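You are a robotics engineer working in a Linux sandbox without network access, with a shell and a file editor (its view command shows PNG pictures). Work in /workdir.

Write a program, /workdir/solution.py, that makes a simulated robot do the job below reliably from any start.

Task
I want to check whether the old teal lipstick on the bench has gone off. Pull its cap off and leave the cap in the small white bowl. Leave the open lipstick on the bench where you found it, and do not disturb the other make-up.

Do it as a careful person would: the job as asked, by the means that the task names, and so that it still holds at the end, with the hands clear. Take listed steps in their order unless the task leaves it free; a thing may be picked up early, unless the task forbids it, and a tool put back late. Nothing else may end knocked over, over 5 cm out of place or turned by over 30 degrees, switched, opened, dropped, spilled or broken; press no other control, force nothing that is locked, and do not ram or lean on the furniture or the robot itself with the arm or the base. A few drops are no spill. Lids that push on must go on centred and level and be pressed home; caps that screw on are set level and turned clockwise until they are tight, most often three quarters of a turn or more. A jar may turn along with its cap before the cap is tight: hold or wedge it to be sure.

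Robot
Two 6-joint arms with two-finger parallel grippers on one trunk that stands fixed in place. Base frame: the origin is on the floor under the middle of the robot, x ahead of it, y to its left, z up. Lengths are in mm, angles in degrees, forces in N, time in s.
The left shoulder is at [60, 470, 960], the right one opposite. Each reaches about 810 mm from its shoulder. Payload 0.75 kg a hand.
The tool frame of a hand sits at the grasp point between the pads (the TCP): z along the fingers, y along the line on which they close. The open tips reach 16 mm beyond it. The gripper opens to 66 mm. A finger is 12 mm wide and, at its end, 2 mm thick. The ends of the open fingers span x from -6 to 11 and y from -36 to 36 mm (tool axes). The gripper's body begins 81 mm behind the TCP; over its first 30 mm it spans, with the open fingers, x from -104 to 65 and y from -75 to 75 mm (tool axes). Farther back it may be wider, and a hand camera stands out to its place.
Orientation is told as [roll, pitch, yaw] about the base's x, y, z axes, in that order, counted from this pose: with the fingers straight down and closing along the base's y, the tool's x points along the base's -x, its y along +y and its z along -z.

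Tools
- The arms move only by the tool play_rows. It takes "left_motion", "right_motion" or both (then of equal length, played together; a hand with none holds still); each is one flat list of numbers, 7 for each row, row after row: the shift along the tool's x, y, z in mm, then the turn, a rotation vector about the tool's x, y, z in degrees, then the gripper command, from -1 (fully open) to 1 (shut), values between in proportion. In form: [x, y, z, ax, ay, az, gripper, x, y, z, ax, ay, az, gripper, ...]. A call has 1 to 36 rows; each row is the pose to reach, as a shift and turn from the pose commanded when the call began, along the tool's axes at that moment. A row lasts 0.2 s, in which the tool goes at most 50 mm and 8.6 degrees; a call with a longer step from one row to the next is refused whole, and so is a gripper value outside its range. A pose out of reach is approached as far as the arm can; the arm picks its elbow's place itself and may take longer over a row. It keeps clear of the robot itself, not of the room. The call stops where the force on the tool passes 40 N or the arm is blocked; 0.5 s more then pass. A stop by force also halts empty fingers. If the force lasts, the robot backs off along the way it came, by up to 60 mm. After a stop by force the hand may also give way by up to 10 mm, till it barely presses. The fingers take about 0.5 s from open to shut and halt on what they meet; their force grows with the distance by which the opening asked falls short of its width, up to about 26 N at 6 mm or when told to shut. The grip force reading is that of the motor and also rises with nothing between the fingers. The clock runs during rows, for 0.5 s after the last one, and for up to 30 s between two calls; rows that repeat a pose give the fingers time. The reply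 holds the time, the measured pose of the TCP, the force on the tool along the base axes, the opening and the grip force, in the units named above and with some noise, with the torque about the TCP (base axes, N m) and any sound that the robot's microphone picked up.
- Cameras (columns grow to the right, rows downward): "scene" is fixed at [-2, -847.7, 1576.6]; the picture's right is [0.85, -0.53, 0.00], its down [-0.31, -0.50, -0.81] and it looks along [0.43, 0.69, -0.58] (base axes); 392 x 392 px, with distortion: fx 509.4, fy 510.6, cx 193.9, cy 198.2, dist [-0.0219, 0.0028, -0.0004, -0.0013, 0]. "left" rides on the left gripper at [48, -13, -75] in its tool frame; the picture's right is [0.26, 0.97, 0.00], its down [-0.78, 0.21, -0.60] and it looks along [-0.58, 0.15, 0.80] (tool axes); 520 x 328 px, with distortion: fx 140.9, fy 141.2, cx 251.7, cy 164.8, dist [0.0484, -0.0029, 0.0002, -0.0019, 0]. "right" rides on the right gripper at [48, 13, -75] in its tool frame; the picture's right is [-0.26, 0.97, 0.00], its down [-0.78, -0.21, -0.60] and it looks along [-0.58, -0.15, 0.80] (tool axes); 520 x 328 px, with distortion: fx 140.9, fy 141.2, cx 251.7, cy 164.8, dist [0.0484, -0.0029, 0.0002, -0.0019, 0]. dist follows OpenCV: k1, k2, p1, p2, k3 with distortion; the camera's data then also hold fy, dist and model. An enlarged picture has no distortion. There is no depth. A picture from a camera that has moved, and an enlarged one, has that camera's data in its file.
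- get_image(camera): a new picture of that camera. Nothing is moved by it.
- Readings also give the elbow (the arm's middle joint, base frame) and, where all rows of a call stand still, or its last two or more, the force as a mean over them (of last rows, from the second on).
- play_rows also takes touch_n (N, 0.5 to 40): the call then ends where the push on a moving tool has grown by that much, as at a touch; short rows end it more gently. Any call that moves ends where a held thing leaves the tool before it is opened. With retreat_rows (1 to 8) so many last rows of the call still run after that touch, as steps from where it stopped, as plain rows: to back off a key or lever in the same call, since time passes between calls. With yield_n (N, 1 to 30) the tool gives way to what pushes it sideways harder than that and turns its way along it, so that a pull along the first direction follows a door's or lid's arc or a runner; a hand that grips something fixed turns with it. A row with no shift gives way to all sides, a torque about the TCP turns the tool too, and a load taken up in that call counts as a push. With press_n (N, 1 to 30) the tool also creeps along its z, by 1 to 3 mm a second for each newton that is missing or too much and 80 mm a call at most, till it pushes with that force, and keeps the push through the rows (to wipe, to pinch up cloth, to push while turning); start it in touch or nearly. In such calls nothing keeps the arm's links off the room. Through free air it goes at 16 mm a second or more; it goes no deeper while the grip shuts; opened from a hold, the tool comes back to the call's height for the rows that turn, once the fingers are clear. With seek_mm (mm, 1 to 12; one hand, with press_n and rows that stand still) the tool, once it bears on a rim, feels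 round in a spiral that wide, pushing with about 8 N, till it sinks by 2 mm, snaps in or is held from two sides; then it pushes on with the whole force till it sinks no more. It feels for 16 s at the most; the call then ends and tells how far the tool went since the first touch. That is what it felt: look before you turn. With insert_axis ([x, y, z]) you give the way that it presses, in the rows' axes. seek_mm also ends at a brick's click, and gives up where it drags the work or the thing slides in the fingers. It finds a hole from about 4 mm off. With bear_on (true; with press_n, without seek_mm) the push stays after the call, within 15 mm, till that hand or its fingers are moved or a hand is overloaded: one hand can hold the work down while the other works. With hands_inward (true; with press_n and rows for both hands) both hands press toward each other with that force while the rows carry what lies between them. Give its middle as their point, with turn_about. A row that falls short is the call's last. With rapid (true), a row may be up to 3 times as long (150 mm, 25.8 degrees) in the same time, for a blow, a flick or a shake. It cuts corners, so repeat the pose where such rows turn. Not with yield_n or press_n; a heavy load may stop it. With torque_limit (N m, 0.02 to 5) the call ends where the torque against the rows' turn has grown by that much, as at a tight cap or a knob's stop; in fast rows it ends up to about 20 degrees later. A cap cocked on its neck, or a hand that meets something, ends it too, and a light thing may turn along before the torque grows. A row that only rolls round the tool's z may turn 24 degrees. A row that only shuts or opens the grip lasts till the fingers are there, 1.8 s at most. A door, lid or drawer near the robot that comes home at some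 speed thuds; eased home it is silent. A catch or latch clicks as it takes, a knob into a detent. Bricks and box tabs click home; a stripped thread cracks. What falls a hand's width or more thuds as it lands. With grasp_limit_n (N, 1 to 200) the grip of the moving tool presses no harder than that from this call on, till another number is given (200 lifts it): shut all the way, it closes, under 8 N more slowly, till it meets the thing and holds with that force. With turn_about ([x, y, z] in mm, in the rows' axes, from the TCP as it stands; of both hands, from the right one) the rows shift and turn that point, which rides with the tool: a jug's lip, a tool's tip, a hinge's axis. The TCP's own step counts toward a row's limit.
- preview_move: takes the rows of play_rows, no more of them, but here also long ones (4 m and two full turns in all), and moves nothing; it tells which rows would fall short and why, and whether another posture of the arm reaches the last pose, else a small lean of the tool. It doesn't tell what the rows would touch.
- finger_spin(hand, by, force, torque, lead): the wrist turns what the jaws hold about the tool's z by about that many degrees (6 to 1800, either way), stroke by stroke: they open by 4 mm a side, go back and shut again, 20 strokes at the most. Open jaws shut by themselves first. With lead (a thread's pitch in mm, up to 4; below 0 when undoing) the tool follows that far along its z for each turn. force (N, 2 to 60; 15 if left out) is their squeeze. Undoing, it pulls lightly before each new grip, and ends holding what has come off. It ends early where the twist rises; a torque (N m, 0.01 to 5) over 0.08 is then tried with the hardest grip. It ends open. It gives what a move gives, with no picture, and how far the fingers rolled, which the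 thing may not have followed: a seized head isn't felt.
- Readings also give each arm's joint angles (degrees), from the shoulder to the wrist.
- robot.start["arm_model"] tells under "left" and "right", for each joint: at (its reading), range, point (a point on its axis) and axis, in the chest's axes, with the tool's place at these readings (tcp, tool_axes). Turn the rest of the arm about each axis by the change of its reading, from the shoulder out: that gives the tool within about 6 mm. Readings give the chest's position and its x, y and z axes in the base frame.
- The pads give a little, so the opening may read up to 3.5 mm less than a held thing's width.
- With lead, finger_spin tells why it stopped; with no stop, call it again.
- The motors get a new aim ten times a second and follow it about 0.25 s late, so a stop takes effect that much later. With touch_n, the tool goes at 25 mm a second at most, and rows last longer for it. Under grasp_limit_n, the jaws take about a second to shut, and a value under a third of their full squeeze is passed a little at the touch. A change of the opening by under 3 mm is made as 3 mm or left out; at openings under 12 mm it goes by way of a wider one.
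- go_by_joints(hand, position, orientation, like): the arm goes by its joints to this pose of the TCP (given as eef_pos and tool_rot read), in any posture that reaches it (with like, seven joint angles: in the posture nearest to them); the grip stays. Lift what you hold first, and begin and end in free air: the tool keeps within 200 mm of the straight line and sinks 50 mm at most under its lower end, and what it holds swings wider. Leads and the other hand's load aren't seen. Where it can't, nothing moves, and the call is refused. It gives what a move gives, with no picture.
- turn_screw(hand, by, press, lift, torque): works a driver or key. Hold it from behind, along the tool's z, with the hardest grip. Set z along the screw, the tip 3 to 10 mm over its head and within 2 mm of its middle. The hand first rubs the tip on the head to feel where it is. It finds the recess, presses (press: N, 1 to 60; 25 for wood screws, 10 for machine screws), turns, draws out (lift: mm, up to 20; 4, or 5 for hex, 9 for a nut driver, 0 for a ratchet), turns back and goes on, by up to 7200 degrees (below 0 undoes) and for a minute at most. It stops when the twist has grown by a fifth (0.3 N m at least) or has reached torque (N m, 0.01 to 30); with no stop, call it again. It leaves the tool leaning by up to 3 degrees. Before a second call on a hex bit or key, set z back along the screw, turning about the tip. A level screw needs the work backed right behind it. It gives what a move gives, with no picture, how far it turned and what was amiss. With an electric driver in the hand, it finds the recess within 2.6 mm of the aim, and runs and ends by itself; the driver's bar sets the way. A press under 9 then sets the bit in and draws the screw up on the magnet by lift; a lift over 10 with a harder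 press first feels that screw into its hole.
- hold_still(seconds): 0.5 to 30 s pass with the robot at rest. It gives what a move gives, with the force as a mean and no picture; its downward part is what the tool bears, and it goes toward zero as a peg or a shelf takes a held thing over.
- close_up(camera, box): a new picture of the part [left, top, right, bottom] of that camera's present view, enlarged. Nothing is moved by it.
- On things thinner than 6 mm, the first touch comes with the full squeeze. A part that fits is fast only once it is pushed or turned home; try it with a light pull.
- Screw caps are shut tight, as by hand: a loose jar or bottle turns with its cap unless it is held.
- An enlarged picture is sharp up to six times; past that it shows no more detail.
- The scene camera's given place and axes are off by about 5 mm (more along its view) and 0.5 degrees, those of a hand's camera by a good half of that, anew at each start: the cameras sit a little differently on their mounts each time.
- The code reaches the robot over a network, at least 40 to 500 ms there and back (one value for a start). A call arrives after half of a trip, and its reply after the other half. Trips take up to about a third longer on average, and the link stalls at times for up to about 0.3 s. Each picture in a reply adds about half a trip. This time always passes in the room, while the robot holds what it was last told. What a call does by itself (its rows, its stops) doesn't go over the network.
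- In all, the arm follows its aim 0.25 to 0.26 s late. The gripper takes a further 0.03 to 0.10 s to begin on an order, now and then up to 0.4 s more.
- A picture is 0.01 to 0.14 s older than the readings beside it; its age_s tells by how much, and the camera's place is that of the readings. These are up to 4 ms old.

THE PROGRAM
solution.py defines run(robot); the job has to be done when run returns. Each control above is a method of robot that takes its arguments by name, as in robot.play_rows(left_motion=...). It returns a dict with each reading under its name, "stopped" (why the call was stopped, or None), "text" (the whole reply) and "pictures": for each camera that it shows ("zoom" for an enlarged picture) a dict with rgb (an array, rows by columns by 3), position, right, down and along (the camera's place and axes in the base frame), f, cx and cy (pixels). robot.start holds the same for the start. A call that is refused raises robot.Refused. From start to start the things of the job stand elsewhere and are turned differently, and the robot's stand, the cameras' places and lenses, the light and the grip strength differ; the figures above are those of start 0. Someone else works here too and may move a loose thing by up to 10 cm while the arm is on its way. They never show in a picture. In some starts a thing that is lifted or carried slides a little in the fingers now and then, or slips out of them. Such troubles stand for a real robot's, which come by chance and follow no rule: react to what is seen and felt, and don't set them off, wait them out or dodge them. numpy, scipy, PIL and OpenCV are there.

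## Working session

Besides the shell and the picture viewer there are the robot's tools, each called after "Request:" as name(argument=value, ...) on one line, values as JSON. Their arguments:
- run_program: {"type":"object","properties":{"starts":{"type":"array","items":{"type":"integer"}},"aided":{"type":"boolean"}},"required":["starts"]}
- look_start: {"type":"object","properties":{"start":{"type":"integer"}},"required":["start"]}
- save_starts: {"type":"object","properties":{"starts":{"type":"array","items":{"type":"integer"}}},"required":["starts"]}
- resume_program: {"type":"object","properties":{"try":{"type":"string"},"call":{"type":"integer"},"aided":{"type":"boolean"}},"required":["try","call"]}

Start 0 reads:
time: 0.0
left_eef_pos: [337.1, 107.7, 1011.6]
left_tool_rot: [0.5, 0.5, 0.0]
left_ft_force: [-0.7, -0.2, 0.3]
left_torque: [0.04, 0.04, 0.03]
left_gripper_width: 66.0
left_gripper_force: 0.1
left_joint angles: [52.6, 20.0, 0.0, 71.9, 0.1, 88.7, 52.5]
left_elbow: [155.8, 344.0, 1220.9]
right_eef_pos: [263.4, -121.8, 1085.1]
right_tool_rot: [-0.6, 0.3, 0.0]
right_ft_force: [0.6, -0.4, 0.3]
right_torque: [-0.03, 0.01, -0.01]
right_gripper_width: 66.0
right_gripper_force: 0.1
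right_joint angles: [59.7, 9.5, 0.0, 73.2, 0.0, 98.1, 59.7]
right_elbow: [114.9, -377.0, 1245.9]
chest position: [-0.0, 0.1, 960.0]
chest axes: [[1.0, 0.0, 0.0], [0.0, 1.0, 0.0], [0.0, 0.0, 1.0]]
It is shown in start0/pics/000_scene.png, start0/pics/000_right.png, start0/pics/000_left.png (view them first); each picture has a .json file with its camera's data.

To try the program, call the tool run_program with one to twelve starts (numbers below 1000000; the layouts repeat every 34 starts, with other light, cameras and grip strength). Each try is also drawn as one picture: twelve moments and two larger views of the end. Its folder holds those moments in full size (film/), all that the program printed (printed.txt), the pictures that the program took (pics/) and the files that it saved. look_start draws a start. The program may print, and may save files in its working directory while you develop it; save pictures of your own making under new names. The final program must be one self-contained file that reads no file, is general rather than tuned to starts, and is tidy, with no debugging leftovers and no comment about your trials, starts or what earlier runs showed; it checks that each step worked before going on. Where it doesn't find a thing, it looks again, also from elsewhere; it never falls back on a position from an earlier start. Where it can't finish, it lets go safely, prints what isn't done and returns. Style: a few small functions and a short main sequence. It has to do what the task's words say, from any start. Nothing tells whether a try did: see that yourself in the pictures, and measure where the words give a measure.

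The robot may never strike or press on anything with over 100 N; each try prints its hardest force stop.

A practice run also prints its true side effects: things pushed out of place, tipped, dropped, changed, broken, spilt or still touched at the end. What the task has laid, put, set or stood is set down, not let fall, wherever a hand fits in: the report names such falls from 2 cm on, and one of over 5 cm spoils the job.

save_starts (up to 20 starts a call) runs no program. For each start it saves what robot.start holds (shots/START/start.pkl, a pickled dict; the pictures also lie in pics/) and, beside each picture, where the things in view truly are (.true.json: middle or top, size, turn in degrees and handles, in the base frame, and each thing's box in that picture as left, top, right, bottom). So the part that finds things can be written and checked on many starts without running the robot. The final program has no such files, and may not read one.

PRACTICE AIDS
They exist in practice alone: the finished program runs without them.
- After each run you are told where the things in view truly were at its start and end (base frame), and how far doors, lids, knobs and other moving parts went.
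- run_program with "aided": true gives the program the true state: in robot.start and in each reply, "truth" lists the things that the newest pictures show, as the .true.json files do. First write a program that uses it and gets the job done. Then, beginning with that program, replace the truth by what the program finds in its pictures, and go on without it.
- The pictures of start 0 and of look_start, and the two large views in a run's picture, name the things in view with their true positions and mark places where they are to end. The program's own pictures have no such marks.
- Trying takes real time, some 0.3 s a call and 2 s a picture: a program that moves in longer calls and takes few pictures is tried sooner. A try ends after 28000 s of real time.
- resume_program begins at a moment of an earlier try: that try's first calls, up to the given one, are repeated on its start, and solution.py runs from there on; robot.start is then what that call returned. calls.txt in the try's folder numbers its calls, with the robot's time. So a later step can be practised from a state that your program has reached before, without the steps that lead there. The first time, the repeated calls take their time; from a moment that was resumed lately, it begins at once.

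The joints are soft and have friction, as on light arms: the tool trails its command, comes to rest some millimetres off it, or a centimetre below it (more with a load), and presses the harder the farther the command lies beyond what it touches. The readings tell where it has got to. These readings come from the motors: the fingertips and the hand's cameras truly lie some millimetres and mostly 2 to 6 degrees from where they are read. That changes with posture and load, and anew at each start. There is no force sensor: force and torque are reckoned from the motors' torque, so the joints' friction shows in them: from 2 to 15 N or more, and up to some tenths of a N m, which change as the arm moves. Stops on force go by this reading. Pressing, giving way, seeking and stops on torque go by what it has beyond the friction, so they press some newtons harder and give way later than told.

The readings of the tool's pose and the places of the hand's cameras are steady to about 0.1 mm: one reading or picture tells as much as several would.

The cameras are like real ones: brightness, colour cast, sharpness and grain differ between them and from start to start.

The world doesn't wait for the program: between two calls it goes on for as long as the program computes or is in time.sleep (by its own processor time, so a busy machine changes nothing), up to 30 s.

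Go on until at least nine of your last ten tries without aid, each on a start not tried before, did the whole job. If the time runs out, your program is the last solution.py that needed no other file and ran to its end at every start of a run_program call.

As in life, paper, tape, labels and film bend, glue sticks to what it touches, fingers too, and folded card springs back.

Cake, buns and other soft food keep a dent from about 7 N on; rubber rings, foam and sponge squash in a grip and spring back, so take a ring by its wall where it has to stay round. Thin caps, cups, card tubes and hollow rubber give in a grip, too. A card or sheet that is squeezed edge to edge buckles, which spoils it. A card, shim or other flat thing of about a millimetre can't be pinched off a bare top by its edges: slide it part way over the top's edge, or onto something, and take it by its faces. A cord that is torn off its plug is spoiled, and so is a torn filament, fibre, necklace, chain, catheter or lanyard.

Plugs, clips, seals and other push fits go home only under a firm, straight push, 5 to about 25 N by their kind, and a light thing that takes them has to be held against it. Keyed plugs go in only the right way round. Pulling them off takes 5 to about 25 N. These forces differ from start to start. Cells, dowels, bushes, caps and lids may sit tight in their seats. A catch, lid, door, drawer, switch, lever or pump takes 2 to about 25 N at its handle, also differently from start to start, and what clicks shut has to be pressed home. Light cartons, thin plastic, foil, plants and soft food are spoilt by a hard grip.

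```bash
cd /workdir; ls -laR . | head -50; cat start0/pics/*.json; nproc; free -g; python3 -c "import cv2, scipy, numpy; print(cv2.__version__, scipy.__version__, numpy.__version__)"; pip list 2>/dev/null
```

```text
.:
total 16
drwxr-xr-x  4 agent agent 4096 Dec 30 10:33 .
drwxr-xr-x 22 root  root  4096 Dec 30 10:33 ..
drwxr-xr-x  2 agent agent 4096 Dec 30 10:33 pics
drwxr-xr-x  3 agent agent 4096 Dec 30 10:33 start0

./pics:
total 8
drwxr-xr-x 2 agent agent 4096 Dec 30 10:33 .
drwxr-xr-x 4 agent agent 4096 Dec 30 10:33 ..

./start0:
total 12
drwxr-xr-x 3 agent agent 4096 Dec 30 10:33 .
drwxr-xr-x 4 agent agent 4096 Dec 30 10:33 ..
drwxr-xr-x 2 agent agent 4096 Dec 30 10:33 pics

./start0/pics:
total 704
drwxr-xr-x 2 agent agent   4096 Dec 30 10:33 .
drwxr-xr-x 3 agent agent   4096 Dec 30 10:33 ..
-rw-r--r-- 1 agent agent    271 Jan  1  1970 000_left.json
-rw-r--r-- 1 agent agent 246531 Jan  1  1970 000_left.png
-rw-r--r-- 1 agent agent    275 Jan  1  1970 000_right.json
-rw-r--r-- 1 agent agent 190288 Jan  1  1970 000_right.png
-rw-r--r-- 1 agent agent    276 Jan  1  1970 000_scene.json
-rw-r--r-- 1 agent agent 254097 Jan  1  1970 000_scene.png
{"position": [290.1, 95.4, 1086.3], "right": [-0.255, 0.9668, 0.0123], "down": [0.7803, 0.1983, 0.593], "along": [0.571, 0.1608, -0.8051], "f": 140.9, "cx": 251.7, "cy": 164.8, "fy": 141.2, "dist": [0.0484, -0.0029, 0.0002, -0.0019, 0], "model": "radial", "age_s": 0.033}{"position": [214.7, -108.3, 1159.9], "right": [0.2567, 0.9664, -0.01], "down": [0.7786, -0.2007, 0.5946], "along": [0.5727, -0.1605, -0.804], "f": 140.9, "cx": 251.7, "cy": 164.8, "fy": 141.2, "dist": [0.0484, -0.0029, 0.0002, -0.0019, 0], "model": "radial", "age_s": 0.036}{"position": [-2.0, -847.7, 1576.6], "right": [0.8481, -0.5298, 0.0], "down": [-0.3093, -0.4952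, -0.8119], "along": [0.4301, 0.6886, -0.5838], "f": 509.4, "cx": 193.9, "cy": 198.2, "fy": 510.6, "dist": [-0.0219, 0.0028, -0.0004, -0.0013, 0], "model": "radial", "age_s": 0.058}2
               total        used        free      shared  buff/cache   available
Mem:               3           0           3           0           0           3
Swap:              0           0           0
4.12.0 1.16.1 2.3.5
```

View /workdir/start0/pics/000_scene.png

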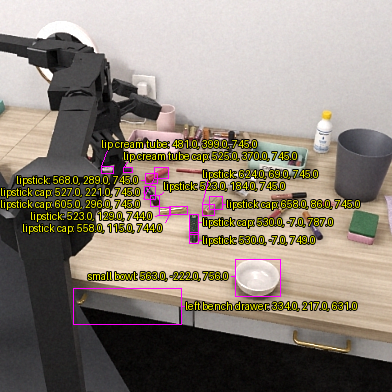

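View /workdir/start0/pics/000_right.png

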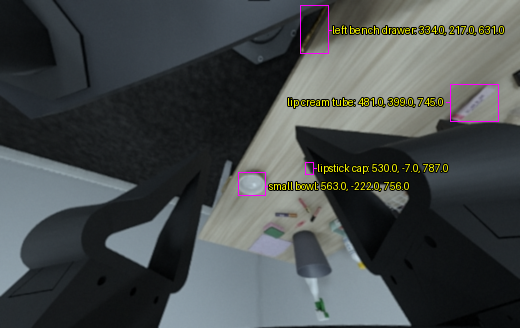

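View /workdir/start0/pics/000_left.png

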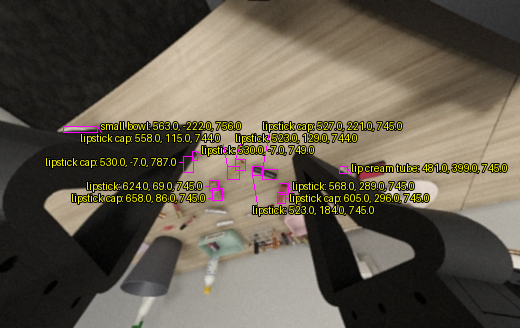

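Request:
save_starts(starts=[0,1,2,3,4,5,6,7,8,9,10,11,12,13,14,15,16,17,18,19])

```text
shots/0: start.pkl, pics/000_scene.true.json, pics/000_right.true.json, pics/000_left.true.json
shots/1: start.pkl, pics/000_scene.true.json, pics/000_right.true.json, pics/000_left.true.json
shots/2: start.pkl, pics/000_scene.true.json, pics/000_right.true.json, pics/000_left.true.json
shots/3: start.pkl, pics/000_scene.true.json, pics/000_right.true.json, pics/000_left.true.json
shots/4: start.pkl, pics/000_scene.true.json, pics/000_right.true.json, pics/000_left.true.json
shots/5: start.pkl, pics/000_scene.true.json, pics/000_right.true.json, pics/000_left.true.json
shots/6: start.pkl, pics/000_scene.true.json, pics/000_right.true.json, pics/000_left.true.json
shots/7: start.pkl, pics/000_scene.true.json, pics/000_right.true.json, pics/000_left.true.json
shots/8: start.pkl, pics/000_scene.true.json, pics/000_right.true.json, pics/000_left.true.json
shots/9: start.pkl, pics/000_scene.true.json, pics/000_right.true.json, pics/000_left.true.json
shots/10: start.pkl, pics/000_scene.true.json, pics/000_right.true.json, pics/000_left.true.json
shots/11: start.pkl, pics/000_scene.true.json, pics/000_right.true.json, pics/000_left.true.json
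shots/12: start.pkl, pics/000_scene.true.json, pics/000_right.true.json, pics/000_left.true.json
shots/13: start.pkl, pics/000_scene.true.json, pics/000_right.true.json, pics/000_left.true.json
shots/14: start.pkl, pics/000_scene.true.json, pics/000_right.true.json, pics/000_left.true.json
shots/15: start.pkl, pics/000_scene.true.json, pics/000_right.true.json, pics/000_left.true.json
shots/16: start.pkl, pics/000_scene.true.json, pics/000_right.true.json, pics/000_left.true.json
shots/17: start.pkl, pics/000_scene.true.json, pics/000_right.true.json, pics/000_left.true.json
shots/18: start.pkl, pics/000_scene.true.json, pics/000_right.true.json, pics/000_left.true.json
shots/19: start.pkl, pics/000_scene.true.json, pics/000_right.true.json, pics/000_left.true.json
```

Request:
look_start(start=1)

```text
time: 0.0
left_eef_pos: [329.9, 129.4, 987.6]
left_tool_rot: [0.6, 0.4, -0.1]
left_ft_force: [0.2, -0.5, 0.1]
left_torque: [0.05, 0.02, 0.02]
left_gripper_width: 66.1
left_gripper_force: 0.0
left_joint angles: [51.6, 16.0, 0.0, 82.5, 0.0, 82.1, 51.5]
left_elbow: [147.0, 360.1, 1232.1]
right_eef_pos: [321.5, -147.5, 1004.3]
right_tool_rot: [-0.5, 0.4, 0.0]
right_ft_force: [0.6, -0.3, 0.0]
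right_torque: [0.0, 0.03, -0.01]
right_gripper_width: 66.1
right_gripper_force: 0.0
right_joint angles: [51.0, 11.8, 0.0, 85.4, 0.0, 83.4, 50.9]
right_elbow: [135.0, -377.0, 1241.0]
chest position: [-0.1, -0.2, 959.8]
chest axes: [[1.0, -0.0002, 0.0], [0.0002, 1.0, 0.0], [0.0, 0.0, 1.0]]
pictures: runs/002_start1/pics/000_scene.png, runs/002_start1/pics/000_right.png, runs/002_start1/pics/000_left.png
```

```bash
cd /workdir; ls -R shots/0 runs; cat shots/0/pics/000_scene.true.json; echo; cat shots/1/pics/000_scene.true.json; python3 -c "
import pickle
d=pickle.load(open('shots/0/start.pkl','rb'))
for k,v in d.items():
    if k=='pictures':
        for c,p in v.items(): print(c,{a:(b if a!='rgb' else b.shape) for a,b in p.items()})
    else: print(k,v)
"
```

```text
runs:
002_start1

runs/002_start1:
pics

runs/002_start1/pics:
000_left.json
000_left.png
000_right.json
000_right.png
000_scene.json
000_scene.png

shots/0:
pics
start.pkl

shots/0/pics:
000_left.json
000_left.png
000_left.true.json
000_right.json
000_right.png
000_right.true.json
000_scene.json
000_scene.png
000_scene.true.json
{"time_s": 0.0, "things": [{"name": "lipstick", "centre": [530.0, -7.0, 749.0], "size": [22.0, 22.0, 28.0], "yaw": -45.0, "tilt": 0, "foot_top_z": [735.0, 763.0], "box": [189, 232, 198, 243]}, {"name": "small bowl", "centre": [563.0, -222.0, 756.0], "size": [100.0, 98.0, 41.0], "yaw": -100.0, "tilt": 0, "foot_top_z": [735.0, 776.0], "box": [235, 259, 280, 296]}, {"name": "lipstick cap", "centre": [530.0, -7.0, 787.0], "size": [22.0, 22.0, 46.0], "yaw": -45.0, "tilt": 0, "foot_top_z": [764.0, 810.0], "box": [189, 214, 198, 234]}, {"name": "lipstick", "centre": [523.0, 129.0, 744.0], "size": [18.0, 18.0, 28.0], "yaw": -111.0, "tilt": 90, "foot_top_z": [735.0, 753.0], "box": [159, 207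, 170, 215]}, {"name": "lipstick", "centre": [523.0, 184.0, 745.0], "size": [20.0, 20.0, 28.0], "yaw": -7.0, "tilt": 90, "foot_top_z": [735.0, 755.0], "box": [150, 195, 159, 206]}, {"name": "lipstick cap", "centre": [527.0, 221.0, 745.0], "size": [20.0, 20.0, 46.0], "yaw": -7.0, "tilt": 90, "foot_top_z": [735.0, 755.0], "box": [144, 186, 155, 199]}, {"name": "lipstick cap", "centre": [558.0, 115.0, 744.0], "size": [18.0, 18.0, 46.0], "yaw": -111.0, "tilt": 90, "foot_top_z": [735.0, 753.0], "box": [169, 206, 187, 214]}, {"name": "lipstick", "centre": [624.0, 69.0, 745.0], "size": [20.0, 20.0, 28.0], "yaw": -64.0, "tilt": 90, "foot_top_z": [735.0, 755.0], "box": [202, 204, 214, 215]}, {"name": "left bench drawer", "centre": [334.0, 217.0, 631.0], "handles": [[186.0, 69.0, 645.0]], "moves": "slides", "axis": [-0.71, -0.71, 0.0], "now": 0.0, "shut_open": [0.0, 320.0], "box": [73, 288, 181, 324]}, {"name": "lipstick", "centre": [568.0, 289.0, 745.0], "size": [20.0, 20.0, 28.0], "yaw": -78.0, "tilt": 90, "foot_top_z": [735.0, 755.0], "box": [145, 173, 157, 183]}, {"name": "lip cream tube cap", "centre": [525.0, 370.0, 745.0], "size": [16.0, 16.0, 34.0], "yaw": -123.0, "tilt": 90, "foot_top_z": [737.0, 753.0], "box": [123, 167, 132, 172]}, {"name": "lip cream tube", "centre": [481.0, 399.0, 745.0], "size": [28.0, 20.0, 90.0], "yaw": -123.0, "tilt": 90, "foot_top_z": [735.0, 755.0], "box": [101, 166, 113, 173]}, {"name": "lipstick cap", "centre": [658.0, 86.0, 745.0], "size": [20.0, 20.0, 46.0], "yaw": -64.0, "tilt": 90, "foot_top_z": [735.0, 755.0], "box": [209, 196, 222, 209]}, {"name": "lipstick cap", "centre": [605.0, 296.0, 745.0], "size": [20.0, 20.0, 46.0], "yaw": -78.0, "tilt": 90, "foot_top_z": [735.0, 755.0], "box": [154, 167, 168, 178]}]}
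{"time_s": 0.0, "things": [{"name": "lipstick", "centre": [570.0, 20.0, 749.0], "size": [22.0, 22.0, 28.0], "yaw": -90.0, "tilt": 0, "foot_top_z": [735.0, 763.0], "box": [121, 255, 132, 266]}, {"name": "small bowl", "centre": [431.0, -73.0, 756.0], "size": [100.0, 98.0, 41.0], "yaw": -78.0, "tilt": 0, "foot_top_z": [735.0, 776.0], "box": [188, 232, 222, 265]}, {"name": "lipstick cap", "centre": [570.0, 20.0, 787.0], "size": [22.0, 22.0, 46.0], "yaw": -90.0, "tilt": 0, "foot_top_z": [764.0, 810.0], "box": [119, 236, 131, 258]}, {"name": "lipstick", "centre": [661.0, 121.0, 744.0], "size": [18.0, 18.0, 28.0], "yaw": -156.0, "tilt": 90, "foot_top_z": [735.0, 753.0], "box": [62, 270, 73, 285]}, {"name": "lipstick cap", "centre": [676.0, 87.0, 744.0], "size": [18.0, 18.0, 46.0], "yaw": -156.0, "tilt": 90, "foot_top_z": [735.0, 753.0], "box": [64, 257, 76, 273]}, {"name": "lipstick", "centre": [700.0, 161.0, 745.0], "size": [20.0, 20.0, 28.0], "yaw": -52.0, "tilt": 90, "foot_top_z": [735.0, 755.0], "box": [34, 279, 49, 290]}, {"name": "lipstick", "centre": [690.0, 7.0, 745.0], "size": [20.0, 20.0, 28.0], "yaw": -109.0, "tilt": 90, "foot_top_z": [735.0, 755.0], "box": [78, 234, 92, 248]}]}stopped None
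text time: 0.0
left_eef_pos: [337.1, 107.7, 1011.6]
left_tool_rot: [0.5, 0.5, 0.0]
left_ft_force: [-0.7, -0.2, 0.3]
left_torque: [0.04, 0.04, 0.03]
left_gripper_width: 66.0
left_gripper_force: 0.1
left_joint angles: [52.6, 20.0, 0.0, 71.9, 0.1, 88.7, 52.5]
left_elbow: [155.8, 344.0, 1220.9]
right_eef_pos: [263.4, -121.8, 1085.1]
right_tool_rot: [-0.6, 0.3, 0.0]
right_ft_force: [0.6, -0.4, 0.3]
right_torque: [-0.03, 0.01, -0.01]
right_gripper_width: 66.0
right_gripper_force: 0.1
right_joint angles: [59.7, 9.5, 0.0, 73.2, 0.0, 98.1, 59.7]
right_elbow: [114.9, -377.0, 1245.9]
chest position: [-0.0, 0.1, 960.0]
chest axes: [[1.0, 0.0, 0.0], [0.0, 1.0, 0.0], [0.0, 0.0, 1.0]]
time 0.0
left_eef_pos [337.1, 107.7, 1011.6]
left_tool_rot [0.5, 0.5, 0.0]
left_ft_force [-0.7, -0.2, 0.3]
left_torque [0.04, 0.04, 0.03]
left_gripper_width 66.0
left_gripper_force 0.1
left_joint angles [52.6, 20.0, 0.0, 71.9, 0.1, 88.7, 52.5]
left_elbow [155.8, 344.0, 1220.9]
right_eef_pos [263.4, -121.8, 1085.1]
right_tool_rot [-0.6, 0.3, 0.0]
right_ft_force [0.6, -0.4, 0.3]
right_torque [-0.03, 0.01, -0.01]
right_gripper_width 66.0
right_gripper_force 0.1
right_joint angles [59.7, 9.5, 0.0, 73.2, 0.0, 98.1, 59.7]
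right_elbow [114.9, -377.0, 1245.9]
chest position [-0.0, 0.1, 960.0]
chest axes [[1.0, 0.0, 0.0], [0.0, 1.0, 0.0], [0.0, 0.0, 1.0]]
scene {'position': array([  -2. , -847.7, 1576.6]), 'right': array([ 0.8481, -0.5298,  0.    ]), 'down': array([-0.3093, -0.4952, -0.8119]), 'along': array([ 0.4301,  0.6886, -0.5838]), 'f': 509.4, 'cx': 193.9, 'cy': 198.2, 'fy': 510.6, 'dist': array([-0.0219,  0.0028, -0.0004, -0.0013,  0.    ]), 'model': 'radial', 'age_s': 0.058, 'rgb': (392, 392, 3)}
right {'position': array([ 214.7, -108.3, 1159.9]), 'right': array([ 0.2567,  0.9664, -0.01  ]), 'down': array([ 0.7786, -0.2007,  0.5946]), 'along': array([ 0.5727, -0.1605, -0.804 ]), 'f': 140.9, 'cx': 251.7, 'cy': 164.8, 'fy': 141.2, 'dist': array([ 0.0484, -0.0029,  0.0002, -0.0019,  0.    ]), 'model': 'radial', 'age_s': 0.036, 'rgb': (328, 520, 3)}
left {'position': array([ 290.1,   95.4, 1086.3]), 'right': array([-0.255 ,  0.9668,  0.0123]), 'down': array([0.7803, 0.1983, 0.593 ]), 'along': array([ 0.571 ,  0.1608, -0.8051]), 'f': 140.9, 'cx': 251.7, 'cy': 164.8, 'fy': 141.2, 'dist': array([ 0.0484, -0.0029,  0.0002, -0.0019,  0.    ]), 'model': 'radial', 'age_s': 0.033, 'rgb': (328, 520, 3)}
arm_model {'left': {'at': [52.57, 20.04, 0.0, 71.95, 0.09, 88.72, 52.51], 'range': [[-175.0, 175.0], [-104.0, 70.0], [0.0, 0.0], [2.0, 178.0], [-175.0, 175.0], [-105.0, 126.0], [-175.0, 175.0]], 'point': [[60.0, 470.0, -48.0], [60.0, 470.0, 0.0], [60.0, 470.0, 0.0], [156.5, 343.9, 261.4], [278.0, 185.2, 254.5], [338.7, 105.9, 251.0], [337.8, 106.8, 146.3]], 'axis': [[0.0, 0.0, -1.0], [0.7941, 0.6078, 0.0], [0.0, 0.0, 0.0], [0.7941, 0.6078, 0.0], [-0.6075, 0.7936, 0.0347], [0.794, 0.6079, -0.0016], [0.0088, -0.0089, 0.9999]], 'slides': [False, False, False, False, False, False, False], 'tcp': [337.1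, 107.6, 51.3], 'tool_axes': [[-1.0, 0.0, 0.008], [0.0001, 1.0, 0.0089], [-0.008, 0.0089, -0.9999]]}, 'right': {'at': [59.72, 9.47, 0.0, 73.15, 0.0, 98.1, 59.67], 'range': [[-175.0, 175.0], [-104.0, 70.0], [0.0, 0.0], [2.0, 178.0], [-175.0, 175.0], [-105.0, 126.0], [-175.0, 175.0]], 'point': [[60.0, -470.0, -48.1], [60.0, -470.0, 0.0], [60.0, -470.0, 0.0], [114.5, -376.6, 286.1], [214.5, -205.4, 311.8], [264.5, -119.7, 324.6], [263.8, -120.8, 219.9]], 'axis': [[0.0, 0.0, 1.0], [-0.8636, 0.5042, 0.0], [0.0, 0.0, 0.0], [-0.8636, 0.5042, 0.0], [0.5, 0.8565, 0.1284], [-0.8636, 0.5042, 0.0], [-0.0064, -0.0108, -0.9999]], 'slides': [False, False, False, False, False, False, False], 'tcp': [263.3, -121.9, 124.9], 'tool_axes': [[-1.0, -0.0001, 0.0056], [-0.0002, 0.9999, -0.0108], [-0.0056, -0.0108, -0.9999]]}}
```

Request:
save_starts(starts=[20,21,22,23,24,25,26,27,28,29,30,31,32,33])

```text
shots/20: start.pkl, pics/000_scene.true.json, pics/000_right.true.json, pics/000_left.true.json
shots/21: start.pkl, pics/000_scene.true.json, pics/000_right.true.json, pics/000_left.true.json
shots/22: start.pkl, pics/000_scene.true.json, pics/000_right.true.json, pics/000_left.true.json
shots/23: start.pkl, pics/000_scene.true.json, pics/000_right.true.json, pics/000_left.true.json
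shots/24: start.pkl, pics/000_scene.true.json, pics/000_right.true.json, pics/000_left.true.json
shots/25: start.pkl, pics/000_scene.true.json, pics/000_right.true.json, pics/000_left.true.json
shots/26: start.pkl, pics/000_scene.true.json, pics/000_right.true.json, pics/000_left.true.json
shots/27: start.pkl, pics/000_scene.true.json, pics/000_right.true.json, pics/000_left.true.json
shots/28: start.pkl, pics/000_scene.true.json, pics/000_right.true.json, pics/000_left.true.json
shots/29: start.pkl, pics/000_scene.true.json, pics/000_right.true.json, pics/000_left.true.json
shots/30: start.pkl, pics/000_scene.true.json, pics/000_right.true.json, pics/000_left.true.json
shots/31: start.pkl, pics/000_scene.true.json, pics/000_right.true.json, pics/000_left.true.json
shots/32: start.pkl, pics/000_scene.true.json, pics/000_right.true.json, pics/000_left.true.json
shots/33: start.pkl, pics/000_scene.true.json, pics/000_right.true.json, pics/000_left.true.json
```

```bash
cd /workdir; mkdir -p tools view; cat > tools/summ.py <<'E'
import pickle, json, numpy as np
from PIL import Image, ImageDraw
ims=[]
for s in range(34):
    d=pickle.load(open(f'shots/{s}/start.pkl','rb'))
    th={}
    for c in ('scene','left','right'):
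        for t in json.load(open(f'shots/{s}/pics/000_{c}.true.json'))['things']:
            th.setdefault((t['name'],tuple(t['centre'])),t).setdefault('cams',[]).append(c[0])
    up=[(t['name'],t['centre'],t['size'],t['yaw'],''.join(t['cams'])) for t in th.values() if t.get('tilt')==0]
    p=d['pictures']['scene']
    print(s,p['position'],p['rgb'].shape,p['f'],d['pictures']['left']['rgb'].shape,d['pictures']['left']['f'],d['left_eef_pos'],d['right_eef_pos'],d['chest position'])
    for u in up: print('    ',u)
    im=Image.fromarray(p['rgb']); ImageDraw.Draw(im).text((2,2),str(s),fill=(255,0,0)); ims.append(im)
for k in range(0,34,12):
    M=Image.new('RGB',(392*4,392*3))
    for i,im in enumerate(ims[k:k+12]): M.paste(im,((i%4)*392,(i//4)*392))
    M.save(f'view/scenes{k//12}.png')
E
python3 tools/summ.py
```

```text
0 [  -2.  -847.7 1576.6] (392, 392, 3) 509.4 (328, 520, 3) 140.9 [337.1, 107.7, 1011.6] [263.4, -121.8, 1085.1] [-0.0, 0.1, 960.0]
     ('lipstick', [530.0, -7.0, 749.0], [22.0, 22.0, 28.0], -45.0, 'slr')
     ('small bowl', [563.0, -222.0, 756.0], [100.0, 98.0, 41.0], -100.0, 'slr')
     ('lipstick cap', [530.0, -7.0, 787.0], [22.0, 22.0, 46.0], -45.0, 'slr')
1 [ 105.7  677.9 1590. ] (392, 392, 3) 509.4 (328, 520, 3) 140.9 [329.9, 129.4, 987.6] [321.5, -147.5, 1004.3] [-0.1, -0.2, 959.8]
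     ('lipstick', [570.0, 20.0, 749.0], [22.0, 22.0, 28.0], -90.0, 'slr')
     ('small bowl', [431.0, -73.0, 756.0], [100.0, 98.0, 41.0], -78.0, 'slr')
     ('lipstick cap', [570.0, 20.0, 787.0], [22.0, 22.0, 46.0], -90.0, 'slr')
2 [ 133.6 -626.4 1327.8] (392, 392, 3) 509.4 (328, 520, 3) 140.9 [266.7, 115.7, 1071.3] [324.5, -142.2, 1047.8] [0.0, 0.0, 959.8]
     ('lipstick', [530.0, -7.0, 749.0], [22.0, 22.0, 28.0], -45.0, 'slr')
     ('small bowl', [569.0, -181.0, 756.0], [100.0, 98.0, 41.0], 179.0, 'slr')
     ('lipstick cap', [530.0, -7.0, 787.0], [22.0, 22.0, 46.0], -45.0, 'slr')
3 [ 189.7 -644.1 1357.3] (392, 392, 3) 480.4 (328, 520, 3) 140.9 [335.7, 112.8, 1020.2] [324.0, -141.6, 1011.5] [0.0, -0.1, 960.0]
     ('lipstick', [530.0, -7.0, 749.0], [22.0, 22.0, 28.0], -45.0, 'slr')
     ('small bowl', [599.0, -216.0, 756.0], [100.0, 98.0, 41.0], 2.0, 'slr')
     ('lipstick cap', [530.0, -7.0, 787.0], [22.0, 22.0, 46.0], -45.0, 'slr')
4 [ 211.3 -567.3 1473.4] (392, 392, 3) 509.4 (328, 520, 3) 140.9 [375.9, 183.3, 1013.8] [326.6, -137.7, 1034.8] [0.1, 0.1, 960.0]
     ('lipstick', [566.0, 28.0, 749.0], [22.0, 22.0, 28.0], -45.0, 'slr')
     ('small bowl', [709.0, -144.0, 756.0], [100.0, 98.0, 41.0], 42.0, 'slr')
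     ('lipstick cap', [566.0, 28.0, 787.0], [22.0, 22.0, 46.0], -45.0, 'slr')
     ('lip colour pan', [463.0, 534.0, 741.0], [70.0, 50.0, 12.0], -51.0, 'slr')
5 [ 284.7 -485.  1482.6] (392, 392, 3) 509.4 (328, 520, 3) 140.9 [326.1, 138.7, 1055.2] [324.8, -141.6, 1010.2] [0.1, -0.0, 960.1]
     ('lipstick', [495.0, 28.0, 749.0], [22.0, 22.0, 28.0], -45.0, 'slr')
     ('small bowl', [525.0, -124.0, 756.0], [100.0, 98.0, 41.0], 85.0, 'slr')
     ('lipstick cap', [495.0, 28.0, 787.0], [22.0, 22.0, 46.0], -45.0, 'slr')
6 [ 372.2 -680.9 1350.9] (392, 392, 3) 509.4 (328, 520, 3) 140.9 [267.9, 111.9, 1064.6] [319.7, -151.9, 1038.7] [0.0, 0.1, 960.0]
     ('lipstick', [495.0, 28.0, 749.0], [22.0, 22.0, 28.0], -45.0, 'slr')
     ('small bowl', [567.0, -178.0, 756.0], [100.0, 98.0, 41.0], -157.0, 'slr')
     ('lipstick cap', [495.0, 28.0, 787.0], [22.0, 22.0, 46.0], -45.0, 'slr')
7 [ 361.4 -553.3 1461.7] (392, 392, 3) 509.4 (328, 520, 3) 140.9 [367.7, 199.6, 982.8] [376.4, -182.5, 989.8] [0.0, 0.0, 959.9]
     ('lipstick', [566.0, 28.0, 749.0], [22.0, 22.0, 28.0], -45.0, 'slr')
     ('small bowl', [637.0, -66.0, 756.0], [100.0, 98.0, 41.0], 127.0, 'slr')
     ('lipstick cap', [566.0, 28.0, 787.0], [22.0, 22.0, 46.0], -45.0, 'slr')
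     ('lip colour pan', [463.0, 534.0, 741.0], [70.0, 50.0, 12.0], -51.0, 'slr')
8 [ 400.8 -979.7 1520.3] (392, 392, 3) 509.4 (328, 520, 3) 140.9 [322.3, 147.4, 1029.0] [269.5, -107.0, 1074.3] [0.2, 0.1, 960.0]
     ('lipstick', [530.0, -7.0, 749.0], [22.0, 22.0, 28.0], -45.0, 'slr')
     ('small bowl', [588.0, -141.0, 756.0], [100.0, 98.0, 41.0], 47.0, 'slr')
     ('lipstick cap', [530.0, -7.0, 787.0], [22.0, 22.0, 46.0], -45.0, 'slr')
9 [ 265.7 -634.7 1402.8] (392, 392, 3) 509.4 (328, 520, 3) 140.9 [374.2, 186.5, 994.3] [392.6, -143.3, 960.4] [0.1, -0.1, 959.9]
     ('lipstick', [566.0, 29.0, 749.0], [22.0, 22.0, 28.0], -45.0, 'slr')
     ('small bowl', [692.0, -157.0, 756.0], [100.0, 98.0, 41.0], 152.0, 'slr')
     ('lipstick cap', [566.0, 29.0, 787.0], [22.0, 22.0, 46.0], -45.0, 'slr')
     ('lip colour pan', [463.0, 534.0, 741.0], [70.0, 50.0, 12.0], -51.0, 'slr')
10 [ 159.1 -425.3 1498.9] (392, 392, 3) 509.4 (328, 520, 3) 140.9 [265.7, 116.9, 1087.0] [277.6, -84.1, 1054.6] [-0.1, 0.0, 959.9]
     ('lipstick', [566.0, 28.0, 749.0], [22.0, 22.0, 28.0], -45.0, 'slr')
     ('small bowl', [591.0, -187.0, 756.0], [100.0, 98.0, 41.0], 149.0, 'slr')
     ('lipstick cap', [566.0, 28.0, 787.0], [22.0, 22.0, 46.0], -45.0, 'slr')
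11 [ 263.9 -775.7 1369. ] (392, 392, 3) 431.4 (328, 520, 3) 140.9 [281.7, 70.7, 1051.5] [313.8, -165.0, 1064.8] [0.0, 0.1, 959.9]
     ('lipstick', [495.0, -42.0, 749.0], [22.0, 22.0, 28.0], -45.0, 'slr')
     ('small bowl', [677.0, -263.0, 756.0], [100.0, 98.0, 41.0], -115.0, 'slr')
     ('lipstick cap', [495.0, -42.0, 787.0], [22.0, 22.0, 46.0], -45.0, 'slr')
12 [ 125.1 -641.3 1289.6] (392, 392, 3) 509.4 (328, 520, 3) 140.9 [313.5, 165.4, 1039.5] [312.4, -167.3, 1064.0] [-0.1, -0.1, 959.9]
     ('lipstick', [530.0, -7.0, 749.0], [22.0, 22.0, 28.0], -45.0, 'slr')
     ('small bowl', [612.0, -70.0, 756.0], [100.0, 98.0, 41.0], 76.0, 'slr')
     ('lipstick cap', [530.0, -7.0, 787.0], [22.0, 22.0, 46.0], -45.0, 'slr')
13 [ 155.6 -487.8 1384.5] (392, 392, 3) 509.4 (328, 520, 3) 140.9 [330.8, 126.2, 1028.5] [333.5, -118.9, 1031.8] [0.1, 0.1, 960.0]
     ('lipstick', [530.0, -7.0, 749.0], [22.0, 22.0, 28.0], -45.0, 'slr')
     ('small bowl', [501.0, -128.0, 756.0], [100.0, 98.0, 41.0], -117.0, 'slr')
     ('lipstick cap', [530.0, -7.0, 787.0], [22.0, 22.0, 46.0], -45.0, 'slr')
14 [ 362.6 -591.2 1343.5] (392, 392, 3) 509.4 (328, 520, 3) 140.9 [370.8, 194.0, 1021.8] [388.5, -154.3, 984.2] [-0.0, 0.1, 960.1]
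     ('lipstick', [495.0, 28.0, 749.0], [22.0, 22.0, 28.0], -45.0, 'slr')
     ('small bowl', [532.0, -102.0, 756.0], [100.0, 98.0, 41.0], -118.0, 'slr')
     ('lipstick cap', [495.0, 28.0, 787.0], [22.0, 22.0, 46.0], -45.0, 'slr')
15 [ 163.8 -624.2 1839.3] (392, 392, 3) 509.4 (328, 520, 3) 140.9 [367.4, 200.5, 1022.2] [320.3, -151.9, 1019.6] [0.2, 0.1, 959.9]
     ('lipstick', [566.0, 28.0, 749.0], [22.0, 22.0, 28.0], -45.0, 'slr')
     ('small bowl', [671.0, -62.0, 756.0], [100.0, 98.0, 41.0], -53.0, 'slr')
     ('lipstick cap', [566.0, 28.0, 787.0], [22.0, 22.0, 46.0], -45.0, 'slr')
     ('lip colour pan', [463.0, 534.0, 741.0], [70.0, 50.0, 12.0], -51.0, 'slr')
16 [ 160.6 -535.5 1484. ] (392, 392, 3) 509.4 (328, 520, 3) 140.9 [328.2, 133.4, 1058.7] [316.1, -160.2, 1060.1] [0.1, 0.1, 959.9]
     ('lipstick', [495.0, -42.0, 749.0], [22.0, 22.0, 28.0], -45.0, 'slr')
     ('small bowl', [626.0, -176.0, 756.0], [100.0, 98.0, 41.0], -119.0, 'slr')
     ('lipstick cap', [495.0, -42.0, 787.0], [22.0, 22.0, 46.0], -45.0, 'slr')
17 [ 219.8 -709.1 1391.7] (392, 392, 3) 462.6 (328, 520, 3) 140.9 [334.9, 115.0, 1018.9] [384.0, -240.2, 1051.1] [-0.2, -0.0, 960.0]
     ('lipstick', [495.0, -42.0, 749.0], [22.0, 22.0, 28.0], -45.0, 'slr')
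     ('small bowl', [619.0, -245.0, 756.0], [100.0, 98.0, 41.0], 114.0, 'slr')
     ('lipstick cap', [495.0, -42.0, 787.0], [22.0, 22.0, 46.0], -45.0, 'slr')
     ('lip colour pan', [392.0, 463.0, 741.0], [70.0, 50.0, 12.0], -51.0, 'slr')
18 [ 348.9 -666.2 1306.1] (392, 392, 3) 509.4 (328, 520, 3) 140.9 [319.9, 152.9, 1048.5] [386.1, -158.6, 984.4] [0.1, -0.1, 960.0]
     ('lipstick', [495.0, 28.0, 749.0], [22.0, 22.0, 28.0], -45.0, 'slr')
     ('small bowl', [566.0, -127.0, 756.0], [100.0, 98.0, 41.0], -110.0, 'slr')
     ('lipstick cap', [495.0, 28.0, 787.0], [22.0, 22.0, 46.0], -45.0, 'slr')
19 [ 350.2 -636.7 1293.5] (392, 392, 3) 509.4 (328, 520, 3) 140.9 [319.0, 154.4, 1048.6] [335.9, -112.0, 1047.4] [0.0, 0.1, 960.1]
     ('lipstick', [530.0, -7.0, 749.0], [22.0, 22.0, 28.0], -45.0, 'slr')
     ('small bowl', [502.0, -143.0, 756.0], [100.0, 98.0, 41.0], -85.0, 'slr')
     ('lipstick cap', [530.0, -7.0, 787.0], [22.0, 22.0, 46.0], -45.0, 'slr')
20 [ 226.5 -827.  1641. ] (392, 392, 3) 509.4 (328, 520, 3) 140.9 [274.7, 93.9, 1082.0] [324.2, -142.0, 1036.5] [-0.1, 0.0, 960.0]
     ('lipstick', [530.0, -7.0, 749.0], [22.0, 22.0, 28.0], -45.0, 'slr')
     ('small bowl', [544.0, -170.0, 756.0], [100.0, 98.0, 41.0], 51.0, 'slr')
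     ('lipstick cap', [530.0, -7.0, 787.0], [22.0, 22.0, 46.0], -45.0, 'slr')
21 [ 211.7 -653.5 1373.1] (392, 392, 3) 490.0 (328, 520, 3) 140.9 [271.1, 103.7, 1077.8] [324.4, -142.3, 1031.4] [0.1, 0.0, 960.0]
     ('lipstick', [530.0, -7.0, 749.0], [22.0, 22.0, 28.0], -45.0, 'slr')
     ('small bowl', [579.0, -237.0, 756.0], [100.0, 98.0, 41.0], -9.0, 'slr')
     ('lipstick cap', [530.0, -7.0, 787.0], [22.0, 22.0, 46.0], -45.0, 'slr')
22 [  -4.7 -747.7 1696.4] (392, 392, 3) 509.4 (328, 520, 3) 140.9 [304.5, 181.7, 1076.1] [329.0, -131.3, 997.6] [0.0, 0.1, 959.8]
     ('lipstick', [566.0, 28.0, 749.0], [22.0, 22.0, 28.0], -45.0, 'slr')
     ('small bowl', [680.0, -127.0, 756.0], [100.0, 98.0, 41.0], 56.0, 'slr')
     ('lipstick cap', [566.0, 28.0, 787.0], [22.0, 22.0, 46.0], -45.0, 'slr')
23 [  409.7 -1132.6  1476.9] (392, 392, 3) 509.4 (328, 520, 3) 140.9 [279.8, 76.1, 1071.5] [265.9, -114.7, 1078.1] [0.0, 0.0, 960.1]
     ('lipstick', [495.0, -42.0, 749.0], [22.0, 22.0, 28.0], -45.0, 'slr')
     ('small bowl', [615.0, -303.0, 756.0], [100.0, 98.0, 41.0], -17.0, 'slr')
     ('lipstick cap', [495.0, -42.0, 787.0], [22.0, 22.0, 46.0], -45.0, 'slr')
24 [ 199.3  431.4 1356.4] (392, 392, 3) 509.4 (328, 520, 3) 140.9 [332.8, 120.8, 1010.3] [277.3, -86.1, 1048.2] [0.1, -0.2, 960.0]
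     ('lipstick', [570.0, 20.0, 749.0], [22.0, 22.0, 28.0], -90.0, 'slr')
     ('small bowl', [433.0, -172.0, 756.0], [100.0, 98.0, 41.0], 172.0, 'slr')
     ('lipstick cap', [570.0, 20.0, 787.0], [22.0, 22.0, 46.0], -90.0, 'slr')
25 [ 299.8 -862.4 1704.3] (392, 392, 3) 509.4 (328, 520, 3) 140.9 [334.3, 117.5, 1035.2] [384.9, -162.9, 982.6] [0.2, -0.1, 960.2]
     ('lipstick', [530.0, -7.0, 749.0], [22.0, 22.0, 28.0], -45.0, 'slr')
     ('small bowl', [633.0, -224.0, 756.0], [100.0, 98.0, 41.0], -149.0, 'slr')
     ('lipstick cap', [530.0, -7.0, 787.0], [22.0, 22.0, 46.0], -45.0, 'slr')
26 [ 300.1 -441.9 1490.1] (392, 392, 3) 509.4 (328, 520, 3) 140.9 [358.3, 215.8, 1009.3] [327.2, -135.5, 1027.4] [0.0, -0.0, 960.0]
     ('lipstick', [566.0, 28.0, 749.0], [22.0, 22.0, 28.0], -45.0, 'slr')
     ('small bowl', [528.0, -98.0, 756.0], [100.0, 98.0, 41.0], 102.0, 'slr')
     ('lipstick cap', [566.0, 28.0, 787.0], [22.0, 22.0, 46.0], -45.0, 'slr')
     ('lip colour pan', [463.0, 534.0, 741.0], [70.0, 50.0, 12.0], -51.0, 'slr')
27 [ 293.4 -471.9 1476.8] (392, 392, 3) 509.4 (328, 520, 3) 140.9 [374.1, 187.4, 1021.9] [328.6, -132.0, 1029.5] [-0.1, 0.1, 959.9]
     ('lipstick', [530.0, -7.0, 749.0], [22.0, 22.0, 28.0], -45.0, 'slr')
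     ('small bowl', [514.0, -152.0, 756.0], [100.0, 98.0, 41.0], 168.0, 'slr')
     ('lipstick cap', [530.0, -7.0, 787.0], [22.0, 22.0, 46.0], -45.0, 'slr')
     ('lip colour pan', [428.0, 499.0, 741.0], [70.0, 50.0, 12.0], -51.0, 'slr')
28 [ -44.7 -585.7 1852.7] (392, 392, 3) 509.4 (328, 520, 3) 140.9 [278.7, 80.6, 1050.1] [399.1, -259.4, 1001.2] [0.1, -0.1, 960.1]
     ('lipstick', [495.0, -42.0, 749.0], [22.0, 22.0, 28.0], -45.0, 'slr')
     ('small bowl', [665.0, -260.0, 756.0], [100.0, 98.0, 41.0], -39.0, 'slr')
     ('lipstick cap', [495.0, -42.0, 787.0], [22.0, 22.0, 46.0], -45.0, 'slr')
29 [ 369.3 -551.4 1452.3] (392, 392, 3) 509.4 (328, 520, 3) 140.9 [277.6, 84.7, 1071.9] [265.5, -116.8, 1078.2] [-0.0, -0.1, 960.2]
     ('lipstick', [530.0, -7.0, 749.0], [22.0, 22.0, 28.0], -45.0, 'slr')
     ('small bowl', [518.0, -168.0, 756.0], [100.0, 98.0, 41.0], -72.0, 'slr')
     ('lipstick cap', [530.0, -7.0, 787.0], [22.0, 22.0, 46.0], -45.0, 'slr')
30 [  85.5 -442.  1452.8] (392, 392, 3) 509.4 (328, 520, 3) 140.9 [318.7, 155.8, 1062.5] [274.1, -95.3, 1068.4] [-0.1, -0.1, 960.0]
     ('lipstick', [530.0, -7.0, 749.0], [22.0, 22.0, 28.0], -45.0, 'slr')
     ('small bowl', [540.0, -145.0, 756.0], [100.0, 98.0, 41.0], 8.0, 'slr')
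     ('lipstick cap', [530.0, -7.0, 787.0], [22.0, 22.0, 46.0], -45.0, 'slr')
31 [ 204.1 -601.5 1395.6] (392, 392, 3) 489.6 (328, 520, 3) 140.9 [330.0, 129.3, 1026.1] [330.2, -127.6, 1038.2] [0.1, -0.2, 960.1]
     ('lipstick', [530.0, -7.0, 749.0], [22.0, 22.0, 28.0], -45.0, 'slr')
     ('small bowl', [583.0, -217.0, 756.0], [100.0, 98.0, 41.0], 112.0, 'slr')
     ('lipstick cap', [530.0, -7.0, 787.0], [22.0, 22.0, 46.0], -45.0, 'slr')
32 [ 176.4 -710.1 1791.2] (392, 392, 3) 509.4 (328, 520, 3) 140.9 [265.4, 118.0, 1084.2] [332.7, -121.3, 1005.9] [0.0, 0.2, 960.1]
     ('lipstick', [495.0, 28.0, 749.0], [22.0, 22.0, 28.0], -45.0, 'slr')
     ('small bowl', [609.0, -152.0, 756.0], [100.0, 98.0, 41.0], 175.0, 'slr')
     ('lipstick cap', [495.0, 28.0, 787.0], [22.0, 22.0, 46.0], -45.0, 'slr')
33 [ 193.5 -599.2 1273.7] (392, 392, 3) 509.4 (328, 520, 3) 140.9 [323.9, 143.4, 1025.5] [327.7, -133.5, 1018.4] [-0.2, -0.1, 959.9]
     ('lipstick', [566.0, 28.0, 749.0], [22.0, 22.0, 28.0], -45.0, 'slr')
     ('small bowl', [527.0, -131.0, 756.0], [100.0, 98.0, 41.0], -77.0, 'slr')
     ('lipstick cap', [566.0, 28.0, 787.0], [22.0, 22.0, 46.0], -45.0, 'slr')
```

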